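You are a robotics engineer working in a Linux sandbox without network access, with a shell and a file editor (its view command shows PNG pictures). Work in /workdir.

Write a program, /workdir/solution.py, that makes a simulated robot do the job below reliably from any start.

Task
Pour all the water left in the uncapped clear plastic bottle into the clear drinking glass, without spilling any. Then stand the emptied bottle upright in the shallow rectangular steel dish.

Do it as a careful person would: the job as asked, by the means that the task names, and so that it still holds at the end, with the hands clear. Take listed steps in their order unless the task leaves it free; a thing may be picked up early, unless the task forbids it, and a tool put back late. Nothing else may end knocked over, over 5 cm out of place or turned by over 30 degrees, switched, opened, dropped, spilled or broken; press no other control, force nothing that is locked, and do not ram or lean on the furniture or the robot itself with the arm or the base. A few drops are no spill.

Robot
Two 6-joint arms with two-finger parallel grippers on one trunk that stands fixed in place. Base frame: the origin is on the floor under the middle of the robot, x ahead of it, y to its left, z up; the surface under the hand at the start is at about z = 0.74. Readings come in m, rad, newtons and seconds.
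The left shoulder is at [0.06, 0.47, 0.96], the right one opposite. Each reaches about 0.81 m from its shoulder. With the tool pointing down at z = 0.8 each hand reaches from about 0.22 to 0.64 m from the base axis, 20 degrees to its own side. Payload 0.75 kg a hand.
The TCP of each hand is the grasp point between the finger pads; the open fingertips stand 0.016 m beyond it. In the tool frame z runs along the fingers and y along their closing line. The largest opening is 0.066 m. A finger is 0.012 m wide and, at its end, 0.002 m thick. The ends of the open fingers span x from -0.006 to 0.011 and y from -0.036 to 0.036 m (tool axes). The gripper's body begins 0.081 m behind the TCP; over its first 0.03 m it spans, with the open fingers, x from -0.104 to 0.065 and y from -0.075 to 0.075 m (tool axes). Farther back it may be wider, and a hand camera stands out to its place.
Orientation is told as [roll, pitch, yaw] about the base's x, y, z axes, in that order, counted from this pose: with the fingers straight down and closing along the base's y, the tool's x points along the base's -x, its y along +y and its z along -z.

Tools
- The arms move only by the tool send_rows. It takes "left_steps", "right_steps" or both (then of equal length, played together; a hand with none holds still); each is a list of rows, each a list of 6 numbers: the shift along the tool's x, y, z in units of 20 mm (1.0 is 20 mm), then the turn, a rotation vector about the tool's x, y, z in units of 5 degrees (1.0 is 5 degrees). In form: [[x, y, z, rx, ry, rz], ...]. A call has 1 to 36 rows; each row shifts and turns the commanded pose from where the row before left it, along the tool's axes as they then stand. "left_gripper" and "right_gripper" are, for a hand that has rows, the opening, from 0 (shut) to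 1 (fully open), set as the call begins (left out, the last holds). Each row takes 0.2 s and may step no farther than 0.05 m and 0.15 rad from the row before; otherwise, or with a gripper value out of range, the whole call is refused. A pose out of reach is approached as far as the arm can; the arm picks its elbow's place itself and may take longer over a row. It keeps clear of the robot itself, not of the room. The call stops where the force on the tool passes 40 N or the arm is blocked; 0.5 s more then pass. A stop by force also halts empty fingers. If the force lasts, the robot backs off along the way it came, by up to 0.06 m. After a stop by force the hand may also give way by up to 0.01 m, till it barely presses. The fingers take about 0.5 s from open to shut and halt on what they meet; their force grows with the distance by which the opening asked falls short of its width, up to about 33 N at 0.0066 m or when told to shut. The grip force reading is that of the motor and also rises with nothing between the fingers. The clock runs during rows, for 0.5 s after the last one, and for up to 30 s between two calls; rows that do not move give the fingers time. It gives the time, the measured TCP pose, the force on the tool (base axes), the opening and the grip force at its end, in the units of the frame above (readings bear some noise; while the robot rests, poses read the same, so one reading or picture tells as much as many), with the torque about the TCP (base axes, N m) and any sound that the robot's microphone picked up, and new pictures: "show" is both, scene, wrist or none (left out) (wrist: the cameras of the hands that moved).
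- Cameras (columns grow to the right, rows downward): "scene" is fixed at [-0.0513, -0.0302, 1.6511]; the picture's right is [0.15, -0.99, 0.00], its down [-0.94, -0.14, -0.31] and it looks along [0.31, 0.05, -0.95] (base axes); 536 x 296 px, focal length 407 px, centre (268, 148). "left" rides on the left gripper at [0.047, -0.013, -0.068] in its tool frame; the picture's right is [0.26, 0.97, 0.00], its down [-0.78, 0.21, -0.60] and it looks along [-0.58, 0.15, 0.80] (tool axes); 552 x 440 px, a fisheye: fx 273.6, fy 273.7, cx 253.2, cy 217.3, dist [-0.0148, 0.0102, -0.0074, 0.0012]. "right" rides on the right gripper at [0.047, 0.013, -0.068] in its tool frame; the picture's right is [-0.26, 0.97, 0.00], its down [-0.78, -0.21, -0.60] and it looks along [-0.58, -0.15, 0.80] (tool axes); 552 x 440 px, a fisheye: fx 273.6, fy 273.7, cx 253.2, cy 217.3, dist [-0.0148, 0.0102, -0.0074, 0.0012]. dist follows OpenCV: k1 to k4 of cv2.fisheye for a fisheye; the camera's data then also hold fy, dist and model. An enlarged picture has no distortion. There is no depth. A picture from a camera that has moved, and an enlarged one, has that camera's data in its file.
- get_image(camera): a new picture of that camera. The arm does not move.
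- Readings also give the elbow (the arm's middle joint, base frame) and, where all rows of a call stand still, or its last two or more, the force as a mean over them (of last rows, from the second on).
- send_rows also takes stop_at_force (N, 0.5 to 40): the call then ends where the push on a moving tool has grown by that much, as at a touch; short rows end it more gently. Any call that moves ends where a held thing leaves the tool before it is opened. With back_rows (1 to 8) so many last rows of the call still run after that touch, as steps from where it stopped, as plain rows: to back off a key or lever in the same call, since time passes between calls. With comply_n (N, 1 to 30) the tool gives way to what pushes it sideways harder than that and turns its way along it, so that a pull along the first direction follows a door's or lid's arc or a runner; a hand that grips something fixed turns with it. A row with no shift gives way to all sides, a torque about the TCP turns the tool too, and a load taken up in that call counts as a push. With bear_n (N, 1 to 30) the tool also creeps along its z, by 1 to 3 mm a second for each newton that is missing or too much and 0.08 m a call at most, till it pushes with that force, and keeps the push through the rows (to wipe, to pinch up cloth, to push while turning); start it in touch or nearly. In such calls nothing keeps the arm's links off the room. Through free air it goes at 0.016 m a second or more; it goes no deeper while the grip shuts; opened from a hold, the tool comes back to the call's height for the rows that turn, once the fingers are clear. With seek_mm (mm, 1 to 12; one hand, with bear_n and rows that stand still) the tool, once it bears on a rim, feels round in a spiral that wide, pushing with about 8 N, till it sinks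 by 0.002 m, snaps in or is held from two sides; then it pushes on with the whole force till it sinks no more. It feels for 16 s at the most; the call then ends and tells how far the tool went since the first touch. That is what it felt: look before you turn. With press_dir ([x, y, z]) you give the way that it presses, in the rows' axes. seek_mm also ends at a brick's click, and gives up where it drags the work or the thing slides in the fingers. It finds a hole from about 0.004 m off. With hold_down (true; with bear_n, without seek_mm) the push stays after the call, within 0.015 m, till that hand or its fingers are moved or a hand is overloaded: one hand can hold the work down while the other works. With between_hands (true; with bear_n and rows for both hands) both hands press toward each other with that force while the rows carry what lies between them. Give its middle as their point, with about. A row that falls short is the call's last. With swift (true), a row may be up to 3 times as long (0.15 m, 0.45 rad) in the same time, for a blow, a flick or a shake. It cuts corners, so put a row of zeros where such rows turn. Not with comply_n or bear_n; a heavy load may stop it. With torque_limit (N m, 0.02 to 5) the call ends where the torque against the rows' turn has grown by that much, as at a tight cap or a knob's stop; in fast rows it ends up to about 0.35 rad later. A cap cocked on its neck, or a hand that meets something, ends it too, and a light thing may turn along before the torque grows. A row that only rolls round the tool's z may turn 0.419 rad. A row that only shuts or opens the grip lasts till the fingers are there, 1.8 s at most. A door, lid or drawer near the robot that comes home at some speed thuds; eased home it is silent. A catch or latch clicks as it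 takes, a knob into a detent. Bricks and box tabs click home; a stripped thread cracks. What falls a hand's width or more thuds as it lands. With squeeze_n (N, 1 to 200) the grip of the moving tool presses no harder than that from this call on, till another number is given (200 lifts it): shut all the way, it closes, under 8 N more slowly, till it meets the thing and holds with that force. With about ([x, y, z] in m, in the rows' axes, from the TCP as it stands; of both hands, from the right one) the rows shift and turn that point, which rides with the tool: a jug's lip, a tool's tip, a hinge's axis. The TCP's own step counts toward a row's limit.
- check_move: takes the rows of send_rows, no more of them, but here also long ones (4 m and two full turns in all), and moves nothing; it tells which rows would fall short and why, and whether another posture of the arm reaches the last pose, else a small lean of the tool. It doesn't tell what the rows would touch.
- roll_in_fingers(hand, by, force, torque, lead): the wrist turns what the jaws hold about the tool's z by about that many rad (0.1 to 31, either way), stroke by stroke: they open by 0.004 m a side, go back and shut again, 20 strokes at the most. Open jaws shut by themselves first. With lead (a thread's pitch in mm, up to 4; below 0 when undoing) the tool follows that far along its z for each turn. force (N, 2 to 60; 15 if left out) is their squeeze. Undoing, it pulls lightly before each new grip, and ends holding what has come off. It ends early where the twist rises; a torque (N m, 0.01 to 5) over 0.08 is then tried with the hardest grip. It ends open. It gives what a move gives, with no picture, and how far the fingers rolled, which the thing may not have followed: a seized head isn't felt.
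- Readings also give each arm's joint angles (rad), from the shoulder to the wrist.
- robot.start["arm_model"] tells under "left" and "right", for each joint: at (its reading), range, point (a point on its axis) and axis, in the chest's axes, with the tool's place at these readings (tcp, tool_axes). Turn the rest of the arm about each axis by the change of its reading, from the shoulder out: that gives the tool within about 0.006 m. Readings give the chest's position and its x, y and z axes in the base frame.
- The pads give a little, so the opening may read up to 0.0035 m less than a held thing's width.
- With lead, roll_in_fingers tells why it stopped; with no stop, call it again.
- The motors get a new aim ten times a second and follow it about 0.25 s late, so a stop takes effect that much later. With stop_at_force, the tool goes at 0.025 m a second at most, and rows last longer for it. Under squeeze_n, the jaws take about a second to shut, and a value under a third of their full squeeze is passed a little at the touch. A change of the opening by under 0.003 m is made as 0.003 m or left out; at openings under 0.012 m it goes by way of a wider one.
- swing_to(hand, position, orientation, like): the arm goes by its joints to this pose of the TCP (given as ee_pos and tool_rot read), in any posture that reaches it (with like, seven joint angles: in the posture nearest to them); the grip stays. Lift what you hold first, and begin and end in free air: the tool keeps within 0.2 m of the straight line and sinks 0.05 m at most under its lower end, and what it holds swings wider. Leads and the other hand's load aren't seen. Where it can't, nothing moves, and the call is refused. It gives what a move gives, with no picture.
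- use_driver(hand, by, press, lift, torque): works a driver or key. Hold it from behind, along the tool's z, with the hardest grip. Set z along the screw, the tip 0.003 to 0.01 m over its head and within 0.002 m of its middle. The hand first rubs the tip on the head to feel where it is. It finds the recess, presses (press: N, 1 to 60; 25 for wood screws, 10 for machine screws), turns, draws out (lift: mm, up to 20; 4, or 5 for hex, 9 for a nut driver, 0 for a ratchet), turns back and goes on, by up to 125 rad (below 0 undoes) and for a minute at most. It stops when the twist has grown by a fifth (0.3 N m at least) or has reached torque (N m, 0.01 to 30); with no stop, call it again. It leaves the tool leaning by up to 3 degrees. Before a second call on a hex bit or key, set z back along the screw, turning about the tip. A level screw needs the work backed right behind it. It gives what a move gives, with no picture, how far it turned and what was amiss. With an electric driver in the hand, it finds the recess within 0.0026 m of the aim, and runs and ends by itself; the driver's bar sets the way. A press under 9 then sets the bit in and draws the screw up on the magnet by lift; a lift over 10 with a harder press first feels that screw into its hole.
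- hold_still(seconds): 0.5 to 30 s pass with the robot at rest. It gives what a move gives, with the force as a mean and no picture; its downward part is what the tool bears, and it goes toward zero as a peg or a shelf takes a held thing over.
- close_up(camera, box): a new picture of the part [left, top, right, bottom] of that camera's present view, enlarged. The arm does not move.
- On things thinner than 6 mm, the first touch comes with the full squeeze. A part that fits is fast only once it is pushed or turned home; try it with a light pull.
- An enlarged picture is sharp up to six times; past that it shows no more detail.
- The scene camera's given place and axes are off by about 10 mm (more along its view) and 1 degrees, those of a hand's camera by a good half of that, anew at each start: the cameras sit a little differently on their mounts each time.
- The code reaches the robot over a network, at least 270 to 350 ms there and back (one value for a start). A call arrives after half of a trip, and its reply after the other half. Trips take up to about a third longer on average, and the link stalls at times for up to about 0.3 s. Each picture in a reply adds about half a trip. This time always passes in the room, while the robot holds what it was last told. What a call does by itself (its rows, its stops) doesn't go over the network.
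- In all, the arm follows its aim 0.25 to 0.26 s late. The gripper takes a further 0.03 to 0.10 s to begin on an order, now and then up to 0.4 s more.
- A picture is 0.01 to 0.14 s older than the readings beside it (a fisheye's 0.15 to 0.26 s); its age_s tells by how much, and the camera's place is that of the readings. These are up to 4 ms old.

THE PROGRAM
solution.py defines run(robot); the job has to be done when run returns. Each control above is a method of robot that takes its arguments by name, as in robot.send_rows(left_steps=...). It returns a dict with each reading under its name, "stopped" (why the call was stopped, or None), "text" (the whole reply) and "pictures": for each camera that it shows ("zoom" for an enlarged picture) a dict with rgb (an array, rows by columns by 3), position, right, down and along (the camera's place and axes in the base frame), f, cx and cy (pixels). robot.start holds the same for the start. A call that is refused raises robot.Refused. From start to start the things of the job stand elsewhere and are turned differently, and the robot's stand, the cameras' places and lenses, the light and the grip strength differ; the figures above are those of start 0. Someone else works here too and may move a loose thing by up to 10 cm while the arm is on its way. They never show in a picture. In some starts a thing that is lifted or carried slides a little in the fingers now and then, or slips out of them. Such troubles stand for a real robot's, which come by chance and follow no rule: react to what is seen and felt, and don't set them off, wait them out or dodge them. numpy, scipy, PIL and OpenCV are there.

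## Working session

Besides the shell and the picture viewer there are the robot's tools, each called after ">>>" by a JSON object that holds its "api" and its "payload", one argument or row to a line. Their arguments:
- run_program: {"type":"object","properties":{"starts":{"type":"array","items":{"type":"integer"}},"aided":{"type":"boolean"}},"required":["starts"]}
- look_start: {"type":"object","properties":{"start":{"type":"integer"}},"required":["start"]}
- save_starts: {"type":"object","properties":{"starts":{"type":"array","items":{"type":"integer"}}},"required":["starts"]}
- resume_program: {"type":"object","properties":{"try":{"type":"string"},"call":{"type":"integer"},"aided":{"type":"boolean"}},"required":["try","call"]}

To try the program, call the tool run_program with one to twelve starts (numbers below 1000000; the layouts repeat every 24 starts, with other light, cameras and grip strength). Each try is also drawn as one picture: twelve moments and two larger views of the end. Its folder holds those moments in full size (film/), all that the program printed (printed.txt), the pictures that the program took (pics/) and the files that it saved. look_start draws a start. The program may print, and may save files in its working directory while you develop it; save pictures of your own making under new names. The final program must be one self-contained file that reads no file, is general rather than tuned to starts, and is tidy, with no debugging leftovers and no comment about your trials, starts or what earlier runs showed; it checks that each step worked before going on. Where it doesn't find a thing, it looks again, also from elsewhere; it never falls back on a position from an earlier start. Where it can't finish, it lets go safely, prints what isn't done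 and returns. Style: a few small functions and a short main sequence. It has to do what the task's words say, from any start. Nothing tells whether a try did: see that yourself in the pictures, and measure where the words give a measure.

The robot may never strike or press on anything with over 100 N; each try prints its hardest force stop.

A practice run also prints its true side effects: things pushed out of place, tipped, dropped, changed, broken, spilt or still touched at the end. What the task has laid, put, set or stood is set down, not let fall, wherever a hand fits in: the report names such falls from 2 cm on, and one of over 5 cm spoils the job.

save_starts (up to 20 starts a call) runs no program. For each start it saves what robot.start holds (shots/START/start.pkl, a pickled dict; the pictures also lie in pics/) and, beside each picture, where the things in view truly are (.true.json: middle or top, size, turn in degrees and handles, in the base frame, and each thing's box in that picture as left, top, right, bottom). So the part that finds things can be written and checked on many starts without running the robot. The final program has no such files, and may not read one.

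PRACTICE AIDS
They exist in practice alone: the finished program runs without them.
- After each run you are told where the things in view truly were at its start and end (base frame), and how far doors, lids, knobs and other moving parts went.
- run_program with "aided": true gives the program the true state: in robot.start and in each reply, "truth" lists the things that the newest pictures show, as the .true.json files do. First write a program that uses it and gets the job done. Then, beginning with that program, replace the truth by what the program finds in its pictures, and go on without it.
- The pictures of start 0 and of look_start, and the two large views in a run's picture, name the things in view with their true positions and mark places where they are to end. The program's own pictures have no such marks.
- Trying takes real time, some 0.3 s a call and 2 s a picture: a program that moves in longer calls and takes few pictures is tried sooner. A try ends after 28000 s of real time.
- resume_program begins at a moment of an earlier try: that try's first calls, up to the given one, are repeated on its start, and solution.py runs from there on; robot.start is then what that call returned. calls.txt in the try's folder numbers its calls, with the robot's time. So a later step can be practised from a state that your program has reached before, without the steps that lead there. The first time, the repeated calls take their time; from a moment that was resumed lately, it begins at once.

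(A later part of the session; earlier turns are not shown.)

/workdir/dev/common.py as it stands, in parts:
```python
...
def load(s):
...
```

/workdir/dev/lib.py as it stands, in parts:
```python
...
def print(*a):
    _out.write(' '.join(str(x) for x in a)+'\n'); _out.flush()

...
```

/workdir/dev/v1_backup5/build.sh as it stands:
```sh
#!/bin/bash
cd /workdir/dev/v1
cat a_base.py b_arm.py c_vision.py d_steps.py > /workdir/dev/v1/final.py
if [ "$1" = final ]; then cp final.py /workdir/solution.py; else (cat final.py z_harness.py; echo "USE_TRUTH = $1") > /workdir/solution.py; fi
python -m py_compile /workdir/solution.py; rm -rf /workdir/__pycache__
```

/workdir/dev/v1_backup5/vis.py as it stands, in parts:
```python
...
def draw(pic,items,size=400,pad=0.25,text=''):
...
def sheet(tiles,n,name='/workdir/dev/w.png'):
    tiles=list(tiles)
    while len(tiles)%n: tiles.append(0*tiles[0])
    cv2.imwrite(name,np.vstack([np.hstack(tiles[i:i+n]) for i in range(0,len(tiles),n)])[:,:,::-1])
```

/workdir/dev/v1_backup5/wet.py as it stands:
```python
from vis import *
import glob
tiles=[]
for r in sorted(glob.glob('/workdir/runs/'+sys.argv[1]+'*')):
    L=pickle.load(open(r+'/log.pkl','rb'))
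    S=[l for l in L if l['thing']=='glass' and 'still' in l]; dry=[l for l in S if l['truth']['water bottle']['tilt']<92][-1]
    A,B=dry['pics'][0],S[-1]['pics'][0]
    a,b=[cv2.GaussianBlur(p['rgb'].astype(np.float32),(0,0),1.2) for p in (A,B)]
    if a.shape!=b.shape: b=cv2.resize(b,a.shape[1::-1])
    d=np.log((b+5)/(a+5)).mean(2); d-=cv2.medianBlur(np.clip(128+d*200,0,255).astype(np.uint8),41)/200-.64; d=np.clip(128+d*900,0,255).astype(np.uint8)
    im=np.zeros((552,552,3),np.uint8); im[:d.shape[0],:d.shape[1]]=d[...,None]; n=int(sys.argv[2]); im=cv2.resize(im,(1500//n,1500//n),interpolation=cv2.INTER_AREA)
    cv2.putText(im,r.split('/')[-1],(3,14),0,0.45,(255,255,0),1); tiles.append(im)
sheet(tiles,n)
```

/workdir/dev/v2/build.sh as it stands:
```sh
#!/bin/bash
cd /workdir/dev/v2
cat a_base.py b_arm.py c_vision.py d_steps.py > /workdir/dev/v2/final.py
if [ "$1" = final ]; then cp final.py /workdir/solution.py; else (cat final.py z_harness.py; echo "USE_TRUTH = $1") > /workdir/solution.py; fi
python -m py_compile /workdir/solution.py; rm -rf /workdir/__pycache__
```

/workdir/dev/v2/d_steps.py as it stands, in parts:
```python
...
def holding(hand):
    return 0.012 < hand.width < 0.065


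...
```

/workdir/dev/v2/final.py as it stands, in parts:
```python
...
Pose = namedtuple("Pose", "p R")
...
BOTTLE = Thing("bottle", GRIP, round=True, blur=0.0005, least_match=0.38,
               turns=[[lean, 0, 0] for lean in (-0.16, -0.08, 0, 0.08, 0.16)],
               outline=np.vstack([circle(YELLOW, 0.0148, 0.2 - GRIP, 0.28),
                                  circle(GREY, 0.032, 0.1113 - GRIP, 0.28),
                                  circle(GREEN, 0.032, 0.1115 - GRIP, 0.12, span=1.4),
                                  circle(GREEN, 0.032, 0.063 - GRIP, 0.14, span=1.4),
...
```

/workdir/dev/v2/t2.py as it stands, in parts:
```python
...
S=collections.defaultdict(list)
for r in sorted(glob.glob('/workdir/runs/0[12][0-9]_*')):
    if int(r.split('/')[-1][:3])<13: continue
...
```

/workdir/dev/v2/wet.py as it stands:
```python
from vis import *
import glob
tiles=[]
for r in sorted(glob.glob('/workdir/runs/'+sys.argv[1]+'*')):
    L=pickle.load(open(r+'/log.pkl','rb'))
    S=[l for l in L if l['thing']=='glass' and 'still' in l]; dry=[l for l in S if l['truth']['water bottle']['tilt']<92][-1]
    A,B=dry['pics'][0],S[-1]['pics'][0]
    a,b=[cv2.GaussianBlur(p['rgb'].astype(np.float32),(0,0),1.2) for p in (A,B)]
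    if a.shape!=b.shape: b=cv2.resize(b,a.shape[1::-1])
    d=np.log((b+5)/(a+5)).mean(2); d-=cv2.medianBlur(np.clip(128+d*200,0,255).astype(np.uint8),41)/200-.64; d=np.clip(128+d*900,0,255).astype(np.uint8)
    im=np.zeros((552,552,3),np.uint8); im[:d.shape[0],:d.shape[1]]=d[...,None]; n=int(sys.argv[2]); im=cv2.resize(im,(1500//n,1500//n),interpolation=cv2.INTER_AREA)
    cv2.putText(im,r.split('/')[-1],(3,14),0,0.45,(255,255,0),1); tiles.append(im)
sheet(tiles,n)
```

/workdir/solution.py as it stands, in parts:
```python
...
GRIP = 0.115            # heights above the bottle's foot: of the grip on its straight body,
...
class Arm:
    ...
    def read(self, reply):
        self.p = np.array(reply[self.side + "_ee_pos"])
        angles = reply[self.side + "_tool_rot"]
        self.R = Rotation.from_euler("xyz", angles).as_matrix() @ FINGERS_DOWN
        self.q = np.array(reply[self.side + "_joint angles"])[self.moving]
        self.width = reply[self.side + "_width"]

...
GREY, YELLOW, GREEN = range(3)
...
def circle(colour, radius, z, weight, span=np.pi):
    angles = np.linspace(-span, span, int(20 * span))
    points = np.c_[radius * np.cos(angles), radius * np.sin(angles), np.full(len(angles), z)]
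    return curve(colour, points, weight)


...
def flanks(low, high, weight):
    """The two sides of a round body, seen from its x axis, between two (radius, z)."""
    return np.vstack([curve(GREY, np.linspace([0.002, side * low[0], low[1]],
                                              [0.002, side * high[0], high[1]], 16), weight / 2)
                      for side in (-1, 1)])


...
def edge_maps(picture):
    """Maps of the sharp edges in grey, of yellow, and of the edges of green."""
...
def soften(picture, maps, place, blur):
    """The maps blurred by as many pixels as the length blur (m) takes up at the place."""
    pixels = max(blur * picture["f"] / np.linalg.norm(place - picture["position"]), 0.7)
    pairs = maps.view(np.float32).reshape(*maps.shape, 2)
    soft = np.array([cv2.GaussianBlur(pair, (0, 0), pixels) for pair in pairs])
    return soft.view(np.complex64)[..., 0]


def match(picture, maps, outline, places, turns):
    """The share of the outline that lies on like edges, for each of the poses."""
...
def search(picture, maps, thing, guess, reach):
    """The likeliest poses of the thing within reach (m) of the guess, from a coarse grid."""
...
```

```bash
cd /workdir/runs; for r in 024_start1020 024_start1028; do grep -v "still\|err\|survey" $r/out.txt | cut -c1-190 | sed -n 2,24p; grep "clasp/fingers" $r/out.txt | awk '{printf "%s ",$8}'; echo; done
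```

```text
   spot 7 pour/pick_up/find right bottle [0.408 0.086 0.856] [ 0.043 -0.008  0.999] off [ 0.005 -0.016  0.001] [0.64 0.63 0.64 0.28 0.69] 2.0s
  50.8 l pour/pick_up/swing                     [0.38  0.214 1.08 ] w 0.0661  [0.402, 0.102, 0.846] 0 0.74 
  52.4 l pour/pick_up/fingers                   [0.379 0.214 1.078] w 0.0661  [0.402, 0.102, 0.846] 0 0.74 
  55.6 l pour/pick_up/close_in                  [0.381 0.214 0.922] w 0.0661  [0.402, 0.102, 0.846] 0 0.74 
   spot 9 pour/pick_up/close_in left bottle [0.383 0.085 0.86 ] [-0.043  0.024  0.999] off [-0.019 -0.018  0.005] [0.59 0.58 0.58 0.38 0.58] 2.3s
  60.8 l pour/pick_up/close_in                  [0.368 0.152 0.927] w 0.0661  [0.402, 0.102, 0.846] 0 0.74 
   spot 10 pour/pick_up/close_in left bottle [0.387 0.085 0.86 ] [-0.048  0.016  0.999] off [-0.014 -0.017  0.005] [0.54 0.53 0.53 0.53 0.53] 1.8s
  65.0 l pour/pick_up/close_in                  [0.373 0.135 0.912] w 0.0661  [0.402, 0.102, 0.846] 0 0.74 
  67.3 l pour/pick_up/close_in                  [0.387 0.084 0.915] w 0.0661  [0.402, 0.102, 0.846] 0 0.74 
  69.2 l pour/pick_up/clasp/fingers             [0.388 0.083 0.915] w 0.036  [0.401, 0.101, 0.847] 1 0.74 
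  70.8 l pour/pick_up/clasp/fingers             [0.389 0.082 0.916] w 0.0661  [0.402, 0.102, 0.846] 0 0.74 
  74.1 l pour/pick_up/clasp                     [0.39  0.086 0.85 ] w 0.0661  [0.402, 0.102, 0.846] 0 0.74 
  75.9 l pour/pick_up/clasp/fingers             [0.39  0.086 0.85 ] w 0.0553  [0.402, 0.102, 0.847] 0 0.74 
  77.8 l pour/pick_up/let_go/fingers            [0.391 0.085 0.851] w 0.0661  [0.402, 0.102, 0.846] 0 0.74 
  80.2 l pour/pick_up/let_go                    [0.391 0.085 0.902] w 0.0661  [0.402, 0.102, 0.846] 0 0.74 
  82.9 l pour/pick_up/let_go                    [0.377 0.144 0.953] w 0.0661  [0.402, 0.102, 0.846] 0 0.74 
  85.3 l pour/pick_up/let_go                    [0.379 0.146 1.077] w 0.0661  [0.402, 0.102, 0.846] 0 0.74 
  86.5 r pour/pick_up/find/watch/swing          [ 0.408 -0.152  1.125] w 0.0661  [0.402, 0.102, 0.846] 0 0.74 
   spot 11 pour/pick_up/find right bottle [0.409 0.087 0.854] [0.047 0.003 0.999] off [ 0.006 -0.015 -0.001] [0.63 0.61 0.64 0.22 0.68] 2.0s
  90.8 l pour/pick_up/swing                     [0.379 0.212 1.084] w 0.0661  [0.402, 0.102, 0.846] 0 0.74 
  92.5 l pour/pick_up/fingers                   [0.379 0.212 1.083] w 0.0661  [0.402, 0.102, 0.846] 0 0.74 
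  96.0 l pour/pick_up/close_in                  [0.381 0.211 0.925] w 0.0661  [0.402, 0.102, 0.846] 0 0.74 
   spot 13 pour/pick_up/close_in left bottle [0.384 0.083 0.86 ] [-0.043  0.022  0.999] off [-0.018 -0.019  0.005] [0.61 0.61 0.35 0.32 0.59] 2.4s
0.036 0.0661 w 0.0395 w 0.0553 w w 0.056 0.0371 0.0661 0.0549 0.0413 0.0661 0.0553 0.0385 w 0.0546 0.0413 0.0661 0.0553 w 0.0661 0.0549 0.0388 0.0658 0.0556 0.0388 0.0658 0.0556 0.0381 0.0661 0.0553 0.0388 w 0.0553 0.0367 0.0655 0.0549 0.0392 w 0.0556 w 0.0658 0.0556 0.0388 0.0658 0.0556 
   spot 7 pour/pick_up/find right bottle [0.298 0.096 0.842] [-0.004  0.034  0.999] off [ 0.007 -0.02  -0.013] [0.66 0.65 0.34 0.28 0.68] 2.0s
  52.9 l pour/pick_up/swing                     [0.335 0.221 1.079] w 0.0659  [0.291, 0.116, 0.846] 0 0.74 
  54.7 l pour/pick_up/fingers                   [0.334 0.221 1.078] w 0.0659  [0.291, 0.116, 0.846] 0 0.74 
  58.0 l pour/pick_up/close_in                  [0.338 0.22  0.923] w 0.0659  [0.291, 0.116, 0.846] 0 0.74 
   spot 9 pour/pick_up/close_in left bottle [0.276 0.109 0.841] [ 0.024 -0.012  1.   ] off [-0.015 -0.007 -0.014] [0.63 0.39 0.41 0.39 0.62] 2.3s
  63.4 l pour/pick_up/close_in                  [0.298 0.177 0.91 ] w 0.0659  [0.291, 0.116, 0.846] 0 0.74 
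   spot 10 pour/pick_up/close_in left bottle [0.277 0.107 0.842] [ 0.015 -0.023  1.   ] off [-0.014 -0.009 -0.013] [0.48 0.47 0.48 0.48 0.47] 1.8s
  67.9 l pour/pick_up/close_in                  [0.293 0.154 0.895] w 0.0659  [0.291, 0.116, 0.846] 0 0.74 
  70.2 l pour/pick_up/close_in                  [0.278 0.103 0.894] w 0.0659  [0.291, 0.116, 0.846] 0 0.74 
  72.2 l pour/pick_up/clasp/fingers             [0.278 0.102 0.894] w 0.0433  [0.292, 0.116, 0.847] 1 0.74 
  73.9 l pour/pick_up/clasp/fingers             [0.279 0.102 0.893] w 0.0659  [0.291, 0.116, 0.846] 0 0.74 
  76.8 l pour/pick_up/clasp                     [0.279 0.102 0.844] w 0.0659  [0.291, 0.116, 0.846] 0 0.74 
  78.8 l pour/pick_up/clasp/fingers             [0.279 0.102 0.844] w 0.0548  [0.295, 0.116, 0.847] 1 0.74 
  80.5 l pour/pick_up/let_go/fingers            [0.279 0.102 0.844] w 0.0659  [0.293, 0.116, 0.846] 0 0.74 
  83.0 l pour/pick_up/let_go                    [0.278 0.102 0.895] w 0.0659  [0.293, 0.116, 0.846] 0 0.74 
  85.7 l pour/pick_up/let_go                    [0.297 0.16  0.947] w 0.0659  [0.293, 0.116, 0.846] 0 0.74 
  88.2 l pour/pick_up/let_go                    [0.296 0.16  1.081] w 0.0659  [0.293, 0.116, 0.846] 0 0.74 
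  89.4 r pour/pick_up/find/watch/swing          [ 0.297 -0.14   1.13 ] w 0.0659  [0.293, 0.116, 0.846] 0 0.74 
   spot 11 pour/pick_up/find right bottle [0.299 0.095 0.841] [0.002 0.034 0.999] off [ 0.005 -0.021 -0.014] [0.65 0.34 0.62 0.63 0.69] 2.1s
  94.0 l pour/pick_up/swing                     [0.336 0.218 1.081] w 0.0659  [0.293, 0.116, 0.846] 0 0.74 
  95.8 l pour/pick_up/fingers                   [0.337 0.219 1.081] w 0.0659  [0.293, 0.116, 0.846] 0 0.74 
  99.0 l pour/pick_up/close_in                  [0.338 0.22  0.924] w 0.0659  [0.293, 0.116, 0.846] 0 0.74 
   spot 13 pour/pick_up/close_in left bottle [0.279 0.109 0.841] [ 0.024 -0.013  1.   ] off [-0.015 -0.007 -0.014] [0.63 0.39 0.4  0.52 0.62] 2.3s
0.0433 0.0659 0.0548 0.0429 0.0659 0.0551 0.0425 0.0659 0.0551 0.0433 0.0659 0.0548 0.0425 0.0655 0.0551 0.0437 0.0655 0.0551 0.0437 0.0655 0.0551 0.0437 0.0659 0.0551 0.0448 0.0659 0.0551 0.044 0.0659 0.0555 0.0429 0.0659 0.0555 0.0437 0.0655 0.0559 0.0422 0.0659 0.0555 0.0414 0.0659 0.0551 0.0433 0.0659 0.0559 0.0444 0.0659 0.0559 
```

```bash
cd /workdir/dev/v2; sed -i 's/^TAPER = .*/TAPER = (0.021, 0.051), (0.205, 0.152)      # finger openings on the taper, and their heights/' a_base.py; sed -i 's/return 0.012 < hand.width < 0.065/return 0.012 < hand.width < 0.063/' d_steps.py; ./build.sh False
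```

```text
(no output)
```

>>> {"api": "run_program", "payload": {
  "starts": [1020,1028,1015,1021],
  "aided": true
}}

```text
start 1020: the program ran to its end; ended at 219 s after 124 calls; force stops 0; side effects: none; picture: runs/025_start1020/film.png
truly, at the start (base frame, m): water bottle middle [0.402, 0.102, 0.846], turned 32.0 degrees; tumbler middle [0.276, 0.354, 0.786], turned 81.0 degrees; steel parts dish top [0.312, -0.212, 0.742], turned 64.0 degrees; steel parts dish middle [0.312, -0.212, 0.75], turned 64.0 degrees; cell checker middle [0.53, -0.11, 0.749], turned -90.0 degrees; elevator stick middle [0.582, 0.053, 0.81], turned to 0.0 degrees (shut 0.0, open 26.0); aileron gimbal middle [0.582, 0.053, 0.777], turned to 0.0 degrees (shut 0.0, open 26.0); kitchen scale tare button middle [0.479, 0.285, 0.759], slid to -0.0 (shut 0.0, open 0.002); radio transmitter middle [0.584, 0.1, 0.768], turned -90.0 degrees
truly, at the end (base frame, m): water bottle middle [0.312, -0.212, 0.849], turned 25.0 degrees; tumbler middle [0.276, 0.354, 0.786], turned 81.0 degrees; steel parts dish top [0.312, -0.212, 0.742], turned 64.0 degrees; steel parts dish middle [0.312, -0.212, 0.75], turned 64.0 degrees; cell checker middle [0.53, -0.11, 0.749], turned -90.0 degrees; three-cell battery pack middle [0.528, -0.346, 0.754], turned -76.0 degrees
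truly, parts that move: elevator stick turns from 0 (shut) to 26 (open) degrees: 0 at the start, 0 to 0 on the way, 0 at the end; aileron gimbal turns from 0 (shut) to 26 (open) degrees: 0 at the start, 0 to 0 on the way, 0 at the end; kitchen scale tare button slides from 0 (shut) to 2 (open) mm: -0 at the start, -0 to -0 on the way, -0 at the end; steel box latch turns from 0 (shut) to 110 (open) degrees: -0 at the start, -0 to -0 on the way, -0 at the end; throttle stick turns from -26 (shut) to 26 (open) degrees: -26 at the start, -26 to -26 on the way, -26 at the end; transmitter power switch slides from 0 (shut) to 10 (open) mm: 0 at the start, 0 to 0 on the way, 0 at the end; rudder gimbal turns from 0 (shut) to 26 (open) degrees: 0 at the start, 0 to 0 on the way, 0 at the end; left case latch turns from 0 (shut) to 146 (open) degrees: 146 at the start, 146 to 146 on the way, 146 at the end

start 1028: the program ran to its end; ended at 226 s after 123 calls; force stops 0; side effects: none; picture: runs/025_start1028/film.png
truly, at the start (base frame, m): water bottle middle [0.291, 0.116, 0.846], turned -154.0 degrees; tumbler middle [0.247, 0.224, 0.786], turned 100.0 degrees; steel parts dish top [0.365, -0.207, 0.742], turned -180.0 degrees; steel parts dish middle [0.365, -0.207, 0.75], turned -180.0 degrees; cell checker middle [0.53, -0.11, 0.749], turned -90.0 degrees; elevator stick middle [0.582, 0.053, 0.81], turned to 0.0 degrees (shut 0.0, open 26.0); kitchen scale tare button middle [0.479, 0.285, 0.759], slid to -0.0 (shut 0.0, open 0.002); aileron gimbal middle [0.582, 0.053, 0.777], turned to 0.0 degrees (shut 0.0, open 26.0); radio transmitter middle [0.584, 0.1, 0.768], turned -90.0 degrees; rudder gimbal middle [0.582, 0.147, 0.777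], turned to 0.0 degrees (shut 0.0, open 26.0)
truly, at the end (base frame, m): water bottle middle [0.367, -0.212, 0.849], turned -135.0 degrees; tumbler middle [0.247, 0.224, 0.786], turned 100.0 degrees; steel parts dish top [0.365, -0.207, 0.742], turned -180.0 degrees; steel parts dish middle [0.365, -0.207, 0.75], turned -180.0 degrees; cell checker middle [0.53, -0.11, 0.749], turned -90.0 degrees; elevator stick middle [0.582, 0.053, 0.81], turned to 0.0 degrees (shut 0.0, open 26.0); three-cell battery pack middle [0.528, -0.345, 0.754], turned -76.0 degrees; checker lead middle [0.599, -0.15, 0.743]; aileron gimbal middle [0.582, 0.053, 0.777], turned to 0.0 degrees (shut 0.0, open 26.0); checker plug middle [0.629, -0.206, 0.745], turned 175.0 degrees; four-cell battery pack middle [0.6, -0.33, 0.754], turned -99.0 degrees
truly, parts that move: elevator stick turns from 0 (shut) to 26 (open) degrees: 0 at the start, 0 to 0 on the way, 0 at the end; kitchen scale tare button slides from 0 (shut) to 2 (open) mm: -0 at the start, -0 to -0 on the way, -0 at the end; aileron gimbal turns from 0 (shut) to 26 (open) degrees: 0 at the start, 0 to 0 on the way, 0 at the end; rudder gimbal turns from 0 (shut) to 26 (open) degrees: 0 at the start, 0 to 0 on the way, 0 at the end; steel box latch turns from 0 (shut) to 110 (open) degrees: -0 at the start, -0 to -0 on the way, -0 at the end; throttle stick turns from -26 (shut) to 26 (open) degrees: -26 at the start, -26 to -26 on the way, -26 at the end; transmitter power switch slides from 0 (shut) to 10 (open) mm: 0 at the start, 0 to 0 on the way, 0 at the end; left case latch turns from 0 (shut) to 146 (open) degrees: 146 at the start, 146 to 146 on the way, 146 at the end

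start 1015: the program ran to its end; ended at 200 s after 114 calls; force stops 0; side effects: none; picture: runs/025_start1015/film.png
truly, at the start (base frame, m): water bottle middle [0.325, 0.094, 0.846], turned 8.0 degrees; tumbler middle [0.467, 0.166, 0.786], turned -180.0 degrees; steel parts dish top [0.447, -0.113, 0.742], turned -36.0 degrees; steel parts dish middle [0.447, -0.113, 0.75], turned -36.0 degrees; kitchen scale tare button middle [0.529, 0.285, 0.759], slid to -0.0 (shut 0.0, open 0.002); elevator stick middle [0.632, 0.053, 0.81], turned to 0.0 degrees (shut 0.0, open 26.0); radio transmitter middle [0.634, 0.1, 0.768], turned -90.0 degrees; rudder gimbal middle [0.632, 0.147, 0.777], turned to 0.0 degrees (shut 0.0, open 26.0)
truly, at the end (base frame, m): water bottle middle [0.448, -0.115, 0.849], turned 15.0 degrees; tumbler middle [0.467, 0.166, 0.786], turned -180.0 degrees; steel parts dish top [0.447, -0.113, 0.742], turned -36.0 degrees; steel parts dish middle [0.447, -0.113, 0.75], turned -36.0 degrees; checker step key middle [0.562, -0.138, 0.759], slid to -0.0 (shut 0.0, open 0.002); elevator stick middle [0.632, 0.053, 0.81], turned to 0.0 degrees (shut 0.0, open 26.0); cell checker middle [0.58, -0.11, 0.749], turned -90.0 degrees; aileron gimbal middle [0.632, 0.053, 0.777], turned to 0.0 degrees (shut 0.0, open 26.0); radio transmitter middle [0.634, 0.1, 0.768], turned -90.0 degrees; checker lead middle [0.649, -0.15, 0.743]; three-cell battery pack middle [0.578, -0.345, 0.754], turned -76.0 degrees; rudder gimbal middle [0.632, 0.147, 0.777], turned to 0.0 degrees (shut 0.0, open 26.0); checker plug middle [0.679, -0.206, 0.745], turned 175.0 degrees; four-cell battery pack middle [0.65, -0.33, 0.754], turned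 -99.0 degrees; servo middle [0.75, 0.015, 0.759], turned -90.0 degrees
truly, parts that move: kitchen scale tare button slides from 0 (shut) to 2 (open) mm: -0 at the start, -0 to -0 on the way, -0 at the end; elevator stick turns from 0 (shut) to 26 (open) degrees: 0 at the start, 0 to 0 on the way, 0 at the end; rudder gimbal turns from 0 (shut) to 26 (open) degrees: 0 at the start, 0 to 0 on the way, 0 at the end; transmitter power switch slides from 0 (shut) to 10 (open) mm: 0 at the start, 0 to 0 on the way, 0 at the end; aileron gimbal turns from 0 (shut) to 26 (open) degrees: 0 at the start, 0 to 0 on the way, 0 at the end; checker step key slides from 0 (shut) to 2 (open) mm: -0 at the start, -0 to -0 on the way, -0 at the end; steel box latch turns from 0 (shut) to 110 (open) degrees: -0 at the start, -0 to -0 on the way, -0 at the end; steel box lid turns from 0 (shut) to 100 (open) degrees: -0 at the start, -0 to -0 on the way, -0 at the end

start 1021: the program ran to its end; ended at 291 s after 164 calls; force stops 0; side effects: none; picture: runs/025_start1021/film.png
truly, at the start (base frame, m): water bottle middle [0.405, 0.047, 0.846], turned 19.0 degrees; tumbler middle [0.265, 0.296, 0.786], turned -165.0 degrees; steel parts dish top [0.366, -0.239, 0.742], turned 12.0 degrees; kitchen scale tare button middle [0.479, 0.285, 0.759], slid to -0.0 (shut 0.0, open 0.002); throttle stick middle [0.568, 0.147, 0.806], turned to -26.0 degrees (shut -26.0, open 26.0); steel parts dish middle [0.366, -0.239, 0.75], turned 12.0 degrees; cell checker middle [0.53, -0.11, 0.749], turned -90.0 degrees; elevator stick middle [0.582, 0.053, 0.81], turned to 0.0 degrees (shut 0.0, open 26.0); lid middle [0.35, 0.45, 0.746], turned -90.0 degrees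; rudder gimbal middle [0.582, 0.147, 0.777], turned to 0.0 degrees (shut 0.0, open 26.0); aileron gimbal middle [0.582, 0.053, 0.777], turned to 0.0 degrees (shut 0.0, open 26.0); radio transmitter middle [0.584, 0.1, 0.768], turned -90.0 degrees; kitchen scale middle [0.565, 0.34, 0.749], turned -90.0 degrees; checker lead middle [0.599, -0.15, 0.743]; steel box latch middle [0.695, 0.23, 0.817], turned to -0.0 degrees (shut 0.0, open 110.0); checker plug middle [0.629, -0.206, 0.745], turned 175.0 degrees
truly, at the end (base frame, m): water bottle middle [0.372, -0.243, 0.849], turned 12.0 degrees; tumbler middle [0.265, 0.296, 0.786], turned -165.0 degrees; steel parts dish top [0.367, -0.239, 0.742], turned 12.0 degrees; steel parts dish middle [0.367, -0.239, 0.75], turned 12.0 degrees; three-cell battery pack middle [0.528, -0.345, 0.754], turned -76.0 degrees; checker step key middle [0.512, -0.138, 0.759], slid to -0.0 (shut 0.0, open 0.002); elevator stick middle [0.582, 0.053, 0.81], turned to 0.0 degrees (shut 0.0, open 26.0); four-cell battery pack middle [0.6, -0.33, 0.754], turned -99.0 degrees; throttle stick middle [0.568, 0.147, 0.806], turned to -26.0 degrees (shut -26.0, open 26.0); cell checker middle [0.53, -0.11, 0.749], turned -90.0 degrees; aileron gimbal middle [0.582, 0.053, 0.777], turned to 0.0 degrees (shut 0.0, open 26.0); motor hold switch middle [0.628, 0.034, 0.804], turned to 18.0 degrees (shut -18.0, open 18.0); radio transmitter middle [0.584, 0.1, 0.768], turned -90.0 degrees; checker lead middle [0.599, -0.15, 0.743]; rudder gimbal middle [0.582, 0.147, 0.777], turned to 0.0 degrees (shut 0.0, open 26.0); checker plug middle [0.629, -0.206, 0.745], turned 175.0 degrees
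truly, parts that move: kitchen scale tare button slides from 0 (shut) to 2 (open) mm: -0 at the start, -0 to -0 on the way, -0 at the end; throttle stick turns from -26 (shut) to 26 (open) degrees: -26 at the start, -26 to -26 on the way, -26 at the end; elevator stick turns from 0 (shut) to 26 (open) degrees: 0 at the start, 0 to 0 on the way, 0 at the end; rudder gimbal turns from 0 (shut) to 26 (open) degrees: 0 at the start, 0 to 0 on the way, 0 at the end; aileron gimbal turns from 0 (shut) to 26 (open) degrees: 0 at the start, 0 to 0 on the way, 0 at the end; steel box latch turns from 0 (shut) to 110 (open) degrees: -0 at the start, -0 to -0 on the way, -0 at the end; transmitter power switch slides from 0 (shut) to 10 (open) mm: 0 at the start, 0 to 0 on the way, 0 at the end; motor hold switch turns from -18 (shut) to 18 (open) degrees: 18 at the start, 18 to 18 on the way, 18 at the end
```

```bash
cd /workdir/dev/v2; python rep.py 025; cat mouth.py; python mouth.py 025; python wet.py 025 4; grep -v "still\|err\|survey" ../../runs/025_start1020/out.txt | cut -c1-170 | sed -n 14,70p
```

```text
025_start1015 end [ 1. -2. 99.] 0 min [0.42, 0.58, 0.64] n 7 6 2 
      64.0 l clasp 41; 70.6 l clasp 56
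025_start1020 end [ 0.  0. 99.] 0 min [0.48, 0.75, 0.71] n 7 6 3 
      72.3 l clasp 37; 79.0 l clasp 55
025_start1021 end [ 5. -4. 99.] 0 min [0.45, 0.7, 0.65] n 7 8 2 
      71.6 l clasp 44; 78.0 l clasp 57; 233.1 r clasp 44; 239.5 r clasp 60
025_start1028 end [ 2. -5. 99.] 0 min [0.47, 0.64, 0.72] n 7 6 2 
      75.5 l clasp 43; 82.0 l clasp 55
import sys,glob,pickle,numpy as np
np.set_printoptions(suppress=True,linewidth=200)
for r in sorted(glob.glob('/workdir/runs/'+sys.argv[1]+'*'),key=lambda r:(r.split('_')[0],int(r.split('start')[-1]))):
    L=pickle.load(open(r+'/log.pkl','rb')); row=[]
    for l in L:
        if 'tip_out' in l['where'] and l['thing']=='bottle' and l['got']:
            b=l['truth']['water bottle']; g=np.array(l['truth']['tumbler']['centre']); g[2]=.832
            if not 83<b["tilt"]<145: continue
            ax=l['got'][1][:,2]; fl=ax*[1,1,0]; fl/=np.linalg.norm(fl); a=np.radians(b['tilt'])
            m=np.array(b['centre'])+0.107*(fl*np.sin(a)+np.array([0,0,np.cos(a)]))-g
            side=np.cross(fl,[0,0,1])
            row.append(f"{b['tilt']:3d}:({m@fl*1000:3.0f},{m@side*1000:3.0f},{m[2]*1000:3.0f})")
    print(r.split('/')[-1].ljust(13),' '.join(row))
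025_start1015  89:(-20, -1, 76) 121:(-13, -6, 61) 135:( -5, -6, 53)
025_start1020  85:(-19, 21, 70) 114:( -6,  7, 48) 133:(-14,  6, 44)
025_start1021  85:(-25,  3, 67)  86:( 26, -3, 80)  85:(-21,  7, 66) 116:(-13,  4, 47) 132:(-10,  1, 45)
025_start1028  84:(-21,  0, 56) 118:(-11,  1, 31) 131:( -7,  1, 32)
  79.0 l pour/pick_up/clasp/fingers             [0.388 0.082 0.852] w 0.0549  [0.399, 0.101, 0.847] 1 0.74 
  80.9 l pour/pick_up                           [0.389 0.081 0.89 ] w 0.0549  [0.401, 0.099, 0.885] 1 0.778 
  83.0 r pour/bring_over/carry/park/swing       [ 0.538 -0.423  1.205] w 0.0661  [0.401, 0.1, 0.885] 1 0.778 
  89.5 l pour/bring_over/carry                  [0.315 0.359 1.016] w 0.0549  [0.335, 0.374, 1.012] 1 0.905 
  91.8 r pour/bring_over/find/watch/swing       [0.28  0.074 1.166] w 0.0661  [0.335, 0.374, 1.013] 1 0.905 
   spot 11 pour/bring_over/find right glass [0.281 0.349 0.827] [ 0.074 -0.012  0.997] off [ 0.005 -0.005 -0.005] [0.84 0.5  0.49 0.84 0.75] 1.1s
  95.1 l pour/tip_out/tip                       [0.314 0.35  1.018] w 0.0549  [0.334, 0.365, 1.015] 2 0.907 
  99.8 l pour/tip_out/tip                       [0.398 0.354 0.955] w 0.0553  [0.415, 0.374, 0.956] 68 0.885 
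   spot 13 pour/tip_out/measure right bottle [0.422 0.36  0.948] [-0.906 -0.027  0.422] off [ 0.015 -0.014 -0.01 ] [0.58 0.27 0.57 0.54 0.59] 2.0s
 105.3 l pour/tip_out/tip                       [0.385 0.349 0.944] w 0.0549  [0.401, 0.37, 0.944] 68 0.872 
 106.8 l pour/tip_out/tip                       [0.383 0.348 0.949] w 0.0549  [0.4, 0.368, 0.95] 67 0.877 
   spot 15 pour/tip_out/measure right bottle [0.407 0.353 0.945] [-0.9   -0.034  0.435] off [ 0.014 -0.014 -0.01 ] [0.59 0.25 0.58 0.54 0.59] 1.8s
 112.0 l pour/tip_out/tip                       [0.384 0.347 0.951] w 0.0549  [0.401, 0.367, 0.952] 67 0.88 
 114.6 l pour/tip_out/tip                       [0.386 0.348 0.917] w 0.0549  [0.401, 0.368, 0.918] 76 0.859 
   spot 17 pour/tip_out/measure right bottle [0.405 0.353 0.909] [-0.959 -0.026  0.281] off [ 0.013 -0.015 -0.01 ] [0.52 0.23 0.49 0.3  0.57] 1.8s
 119.8 l pour/tip_out/tip                       [0.389 0.35  0.922] w 0.0549  [0.404, 0.371, 0.922] 76 0.863 
 123.1 l pour/tip_out/tip                       [0.389 0.351 0.895] w 0.0549  [0.402, 0.372, 0.894] 85 0.85 
   spot 19 pour/tip_out/measure right bottle [0.408 0.362 0.879] [-0.995  0.024  0.102] off [ 0.015 -0.01  -0.015] [0.56 0.27 0.52 0.56 0.56] 1.8s
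 128.2 l pour/tip_out/tip                       [0.386 0.35  0.893] w 0.0549  [0.4, 0.371, 0.892] 85 0.849 
 133.5 l pour/tip_out/tip                       [0.369 0.347 0.926] w 0.0549  [0.38, 0.366, 0.924] 114 0.849 
   spot 21 pour/tip_out/measure right bottle [0.381 0.349 0.916] [-0.937 -0.048 -0.346] off [ 0.011 -0.017 -0.005] [0.57 0.4  0.31 0.27 0.57] 1.6s
 138.7 l pour/tip_out/tip                       [0.383 0.353 0.925] w 0.0549  [0.394, 0.372, 0.923] 115 0.847 
 142.8 l pour/tip_out/tip                       [0.359 0.35  0.952] w 0.0546  [0.368, 0.37, 0.948] 133 0.851 
   spot 23 pour/tip_out/measure right bottle [0.373 0.353 0.939] [-0.764 -0.087 -0.639] off [ 0.012 -0.016 -0.004] [0.34 0.28 0.51 0.32 0.48] 1.7s
 149.4 r pour/tip_out                           [0.279 0.077 1.163] w 0.0661  [0.367, 0.37, 0.949] 133 0.852 
 150.7 l pour/tip_out/tip                       [0.361 0.352 0.954] w 0.0546  [0.37, 0.371, 0.95] 133 0.853 
 158.7 l pour/tip_out/tip                       [0.309 0.348 1.016] w 0.0539  [0.329, 0.365, 1.015] 4 0.906 
 161.1 r stand_in_dish/bring_over/carry/park/swing [ 0.537 -0.421  1.205] w 0.0661  [0.328, 0.365, 1.015] 4 0.905 
 169.2 l stand_in_dish/bring_over/carry         [ 0.336 -0.075  0.888] w 0.0542  [0.351, -0.055, 0.888] 4 0.779 
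 171.8 l stand_in_dish/bring_over/carry         [ 0.309 -0.154  0.893] w 0.0528  [0.326, -0.131, 0.897] 6 0.787 
 173.1 l stand_in_dish/bring_over/carry         [ 0.31  -0.157  0.913] w 0.0528  [0.327, -0.134, 0.917] 5 0.808 
 175.7 r stand_in_dish/bring_over/find/watch/swing [ 0.311 -0.455  1.13 ] w 0.0661  [0.328, -0.134, 0.919] 4 0.81 
   spot 24 stand_in_dish/bring_over/find right dish [ 0.306 -0.222  0.734] [0.046 0.018 0.999] off [-0.006 -0.01  -0.008] [0.71 0.35 0.37 0.69 0.73] 2.1s
 181.1 l stand_in_dish/lower_into               [ 0.307 -0.223  0.924] w 0.0528  [0.324, -0.202, 0.931] 4 0.822 
   spot 26 stand_in_dish/lower_into/measure right bottle [ 0.331 -0.211  0.932] [ 0.103 -0.026  0.994] off [ 0.006 -0.008 -0.009] [0.57 0.54 0.55 0.56 0.57] 1.8s
 186.5 l stand_in_dish/lower_into               [ 0.29  -0.231  0.872] w 0.0528  [0.308, -0.209, 0.877] 2 0.769 
   spot 28 stand_in_dish/lower_into/measure right bottle [ 0.31  -0.219  0.879] [ 0.049 -0.012  0.999] off [ 0.002 -0.01  -0.005] [0.59 0.57 0.56 0.58 0.58] 2.0s
 191.3 l stand_in_dish/lower_into               [ 0.293 -0.231  0.873] w 0.0528  [0.311, -0.208, 0.876] 1 0.769 
   spot 30 stand_in_dish/lower_into/measure right bottle [ 0.313 -0.219  0.879] [0.047 0.009 0.999] off [ 0.002 -0.011 -0.005] [0.58 0.57 0.55 0.57 0.58] 1.9s
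 196.6 l stand_in_dish/lower_into               [ 0.294 -0.233  0.861] w 0.0528  [0.311, -0.21, 0.863] 1 0.756 
 197.8 l stand_in_dish/lower_into               [ 0.294 -0.233  0.854] w 0.0528  [0.311, -0.21, 0.856] 1 0.749 
 199.1 l stand_in_dish/lower_into/touch_down    [ 0.294 -0.232  0.847] w 0.0528  [0.311, -0.21, 0.85] 1 0.743 
 200.3 l stand_in_dish/lower_into/touch_down    [ 0.295 -0.233  0.848] w 0.0528  [0.311, -0.21, 0.85] 1 0.743 
 201.6 l stand_in_dish/lower_into/touch_down    [ 0.295 -0.234  0.848] w 0.0528  [0.311, -0.211, 0.85] 1 0.743 
   spot 31 stand_in_dish/lower_into/stands_in right bottle [ 0.312 -0.224  0.854] [0.047 0.016 0.999] off [ 0.001 -0.012 -0.005] [0.6  0.6  0.57 0.57 0.59] 1.8s
 206.6 l stand_in_dish/let_go/fingers           [ 0.294 -0.233  0.841] w 0.0658  [0.312, -0.212, 0.849] 0 0.743 
 209.2 l stand_in_dish/let_go                   [ 0.293 -0.232  0.885] w 0.0658  [0.312, -0.212, 0.849] 0 0.743 
 210.5 l stand_in_dish/let_go                   [ 0.295 -0.234  0.902] w 0.0658  [0.312, -0.212, 0.849] 0 0.743 
 213.1 l stand_in_dish/let_go                   [ 0.293 -0.175  0.948] w 0.0658  [0.312, -0.212, 0.849] 0 0.743 
 215.6 l stand_in_dish/let_go                   [ 0.291 -0.176  1.083] w 0.0658  [0.312, -0.212, 0.849] 0 0.743 
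   spot 33 stand_in_dish/stands_in right bottle [ 0.313 -0.227  0.857] [0.057 0.    0.998] off [ 0.001 -0.015 -0.001] [0.68 0.31 0.62 0.67 0.69] 1.7s
```

View /workdir/dev/w.png

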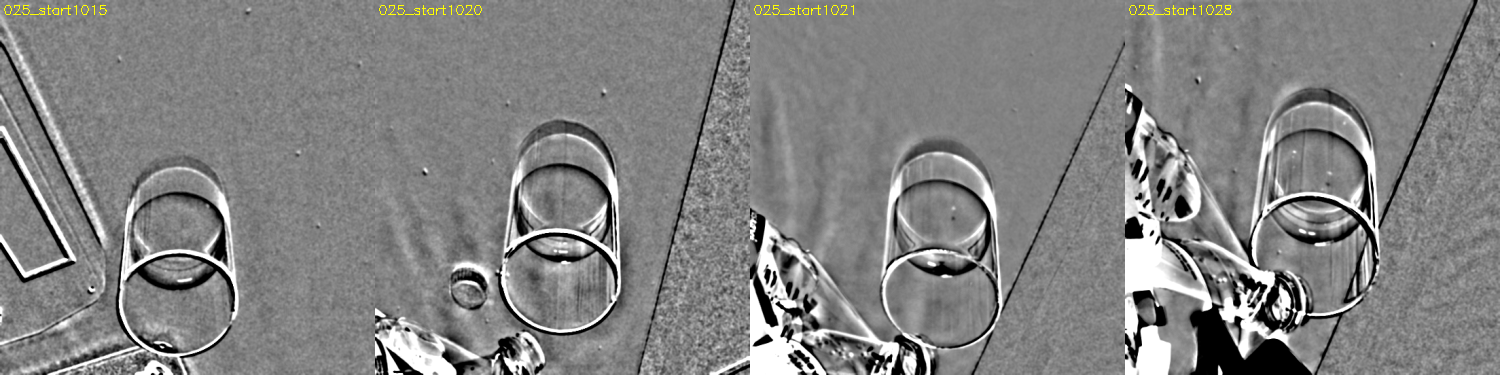

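```bash
cd /workdir/dev/v2; grep "tip_out/measure" ../../runs/025_start1021/out.txt | cut -c1-200; cat show.py; python - <<'E'
from vis import *
tiles=[]
for r,n in (('025_start1021',8),('025_start1015',4)):
    L=pickle.load(open(f'/workdir/runs/{r}/log.pkl','rb'))
    S=[l for l in L if 'tip_out/measure' in l['where'] and l['got']][-n:]
    for l in S: tiles.append(draw(l['pics'][-1],[(BOTTLE,Pose(*l['got']))],size=375,pad=0.3,text=f"{r[4:]} {l['truth']['water bottle']['tilt']} {l['fits'][-1][1]:.2f}"))
sheet(tiles,4)
E
```

```text
   spot 13 pour/tip_out/measure right bottle [0.368 0.267 0.965] [-0.876  0.303  0.375] off [ 0.002 -0.003 -0.   ] [0.53 0.4  0.31 0.25 0.53] 1.9s
   spot 15 pour/tip_out/measure right bottle [0.384 0.259 0.945] [-0.867  0.327  0.377] off [ 0.003 -0.003 -0.   ] [0.56 0.48 0.54 0.37 0.55] 1.8s
   spot 17 pour/tip_out/measure right bottle [0.388 0.262 0.915] [-0.917  0.301  0.264] off [ 0.003 -0.002 -0.001] [0.56 0.53 0.38 0.36 0.55] 1.8s
   spot 19 pour/tip_out/measure right bottle [0.433 0.251 0.878] [-0.949  0.303  0.084] off [ 0.05  -0.011 -0.013] [0.5  0.44 0.33 0.45 0.49] 1.8s
   spot 21 pour/tip_out/measure right bottle [0.336 0.268 0.906] [-0.947  0.313  0.069] off [ 0.003 -0.003  0.   ] [0.45 0.3  0.27 0.42 0.45] 1.8s
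   spot 23 pour/tip_out/measure right bottle [0.384 0.262 0.889] [-0.943  0.323  0.078] off [ 0.005 -0.002 -0.001] [0.44 0.45 0.31 0.43 0.45] 1.7s
   spot 25 pour/tip_out/measure right bottle [0.367 0.27  0.921] [-0.864  0.246 -0.44 ] off [ 0.004 -0.002 -0.001] [0.38 0.42 0.29 0.43 0.49] 1.8s
   spot 27 pour/tip_out/measure right bottle [0.348 0.276 0.94 ] [-0.718  0.188 -0.67 ] off [ 0.003  0.    -0.003] [0.49 0.31 0.32 0.24 0.54] 1.8s
from vis import *
TH={t.name:t for t in (BOTTLE,GLASS,DISH)}
def tile(run,i,k,size=400,crop=True):
    L=pickle.load(open(f'/workdir/runs/{run}/log.pkl','rb'))[i]; pic=L['pics'][min(k,len(L['pics'])-1)]
    items=[(TH[L['thing']],Pose(*L['got']))] if L['got'] else []
    if k==0 or not items:
        im=np.zeros((552,552,3),np.uint8); h,w=pic['rgb'].shape[:2]; im[:h,:w]=pic['rgb']
        for t,P in items:
            for z in project(pic,P.p+t.outline[::2,:3]@P.R.T): cv2.circle(im,(int(z.real),int(z.imag)),1,(255,0,255),-1)
        im=cv2.resize(im,(size,size),interpolation=cv2.INTER_AREA); cv2.putText(im,f"{run} {i} {L['thing']}",(3,size-5),0,0.45,(255,255,0),1); return im
    return draw(pic,items,size,0.1,f"{run} {i} {L['thing']}")
if __name__=='__main__':
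    items=eval(sys.argv[1]); n=int(sys.argv[2]) if len(sys.argv)>2 else 4
    sheet([tile(r,i,k,1600//n) for r,i,k in items],n)
```

View /workdir/dev/w.png

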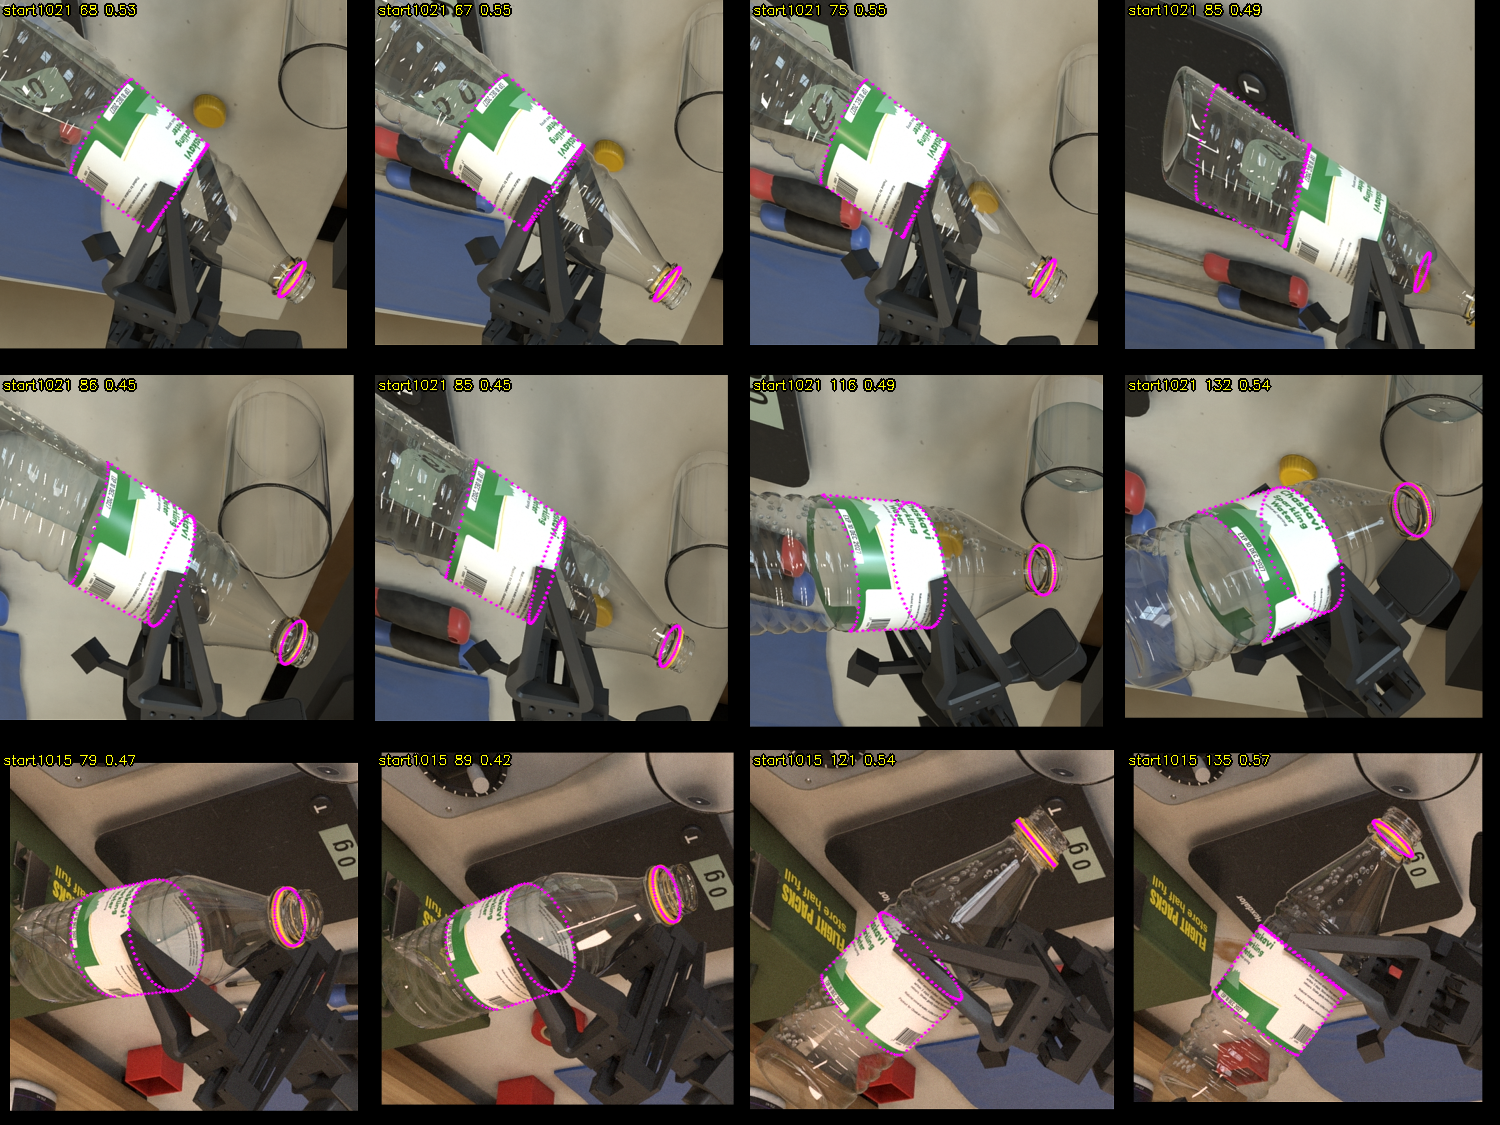

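```bash
cd /workdir/dev/v2; cat > t3.py <<'E'
from vis import *
import glob,re
rows=[]
parts=dict(ring=circle(YELLOW, 0.0148, 0.2 - GRIP, 1),top=circle(GREY, 0.032, 0.1113 - GRIP, 1),gtop=circle(GREEN, 0.032, 0.1115 - GRIP, 1, span=1.4),
  gbot=circle(GREEN, 0.032, 0.063 - GRIP, 1, span=1.4),fl=flanks((0.0318, 0.064 - GRIP), (0.0318, 0.112 - GRIP), 1))
for r in sorted(glob.glob('/workdir/runs/0[12][0-9]_*')):
    n=int(r.split('/')[-1][:3])
    if n<17 or n in (19,22,23,24): continue
    L=pickle.load(open(r+'/log.pkl','rb')); g=float(re.search(r'^GRIP = ([\d.]+)',open(r+'/solution.py').read(),re.M).group(1))
    for i,l in enumerate(L):
        if l['thing']=='bottle' and l['got'] and l['reach']:
            p,R=l['got']; P=Pose(p+(GRIP-g)*R[:,2],R); pic=l['pics'][-1]
            m=soften(pic,edge_maps(pic),P.p,BOTTLE.blur)
            rows.append(([match(pic,m,o,P.p[None],P.R[None])[0] for o in parts.values()],r.split('/')[-1],i,l['where'].split('/')[-1]))
A=np.array([r[0] for r in rows]); print(len(A),list(parts))
print(np.percentile(A,[0,1,5,50],axis=0))
for k in (3,0):
    for j in np.argsort(A[:,k])[:6]: print(A[j],rows[j][1:])
    print()
E
python t3.py
```

```text
356 ['ring', 'top', 'gtop', 'gbot', 'fl']
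[[0.344 0.166 0.085 0.    0.144]
 [0.398 0.234 0.239 0.105 0.211]
 [0.446 0.364 0.337 0.202 0.339]
 [0.71  0.668 0.588 0.653 0.512]]
[0.53  0.524 0.783 0.    0.572] ('025_start1021', 19, 'measure')
[0.636 0.721 0.694 0.011 0.547] ('025_start1021', 31, 'close_in')
[0.453 0.673 0.676 0.079 0.524] ('021_start1022', 9, 'close_in')
[0.454 0.644 0.627 0.101 0.532] ('017_start1001', 10, 'close_in')
[0.457 0.645 0.653 0.108 0.542] ('018_start1001', 10, 'close_in')
[0.401 0.636 0.653 0.12  0.478] ('025_start1021', 10, 'close_in')

[0.344 0.66  0.597 0.546 0.591] ('020_start1020', 26, 'measure')
[0.358 0.575 0.569 0.469 0.388] ('020_start1020', 23, 'measure')
[0.389 0.631 0.622 0.201 0.405] ('020_start1021', 10, 'close_in')
[0.394 0.646 0.667 0.127 0.454] ('021_start1021', 10, 'close_in')
[0.401 0.636 0.653 0.12  0.478] ('025_start1021', 10, 'close_in')
[0.403 0.327 0.535 0.425 0.516] ('021_start1027', 23, 'measure')
```

```bash
cd /workdir/dev/v2; cat >> t3.py <<'E'
import collections
for w in sorted({r[3] for r in rows}):
    B=np.array([r[0] for r in rows if r[3]==w]); print(w,len(B),'gbot',np.sort(B[:,3])[:6],'gtop',np.sort(B[:,2])[:4],'top',np.sort(B[:,1])[:3])
E
python t3.py | tail -6; python show.py "[('025_start1021',31,0),('025_start1021',31,1),('025_start1021',30,1),('025_start1021',24,0)]" 4
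```

```text
close_in 66 gbot [0.011 0.079 0.101 0.108 0.12  0.127] gtop [0.622 0.627 0.632 0.635] top [0.572 0.575 0.597]
find 33 gbot [0.537 0.543 0.565 0.567 0.567 0.57 ] gtop [0.296 0.33  0.362 0.368] top [0.615 0.674 0.687]
measure 192 gbot [0.    0.266 0.279 0.323 0.331 0.391] gtop [0.085 0.207 0.224 0.233] top [0.166 0.2   0.22 ]
stands_in 41 gbot [0.488 0.494 0.513 0.522 0.553 0.568] gtop [0.32  0.337 0.348 0.379] top [0.552 0.566 0.588]
survey 24 gbot [0.495 0.517 0.576 0.584 0.589 0.619] gtop [0.474 0.474 0.48  0.529] top [0.601 0.648 0.651]
```

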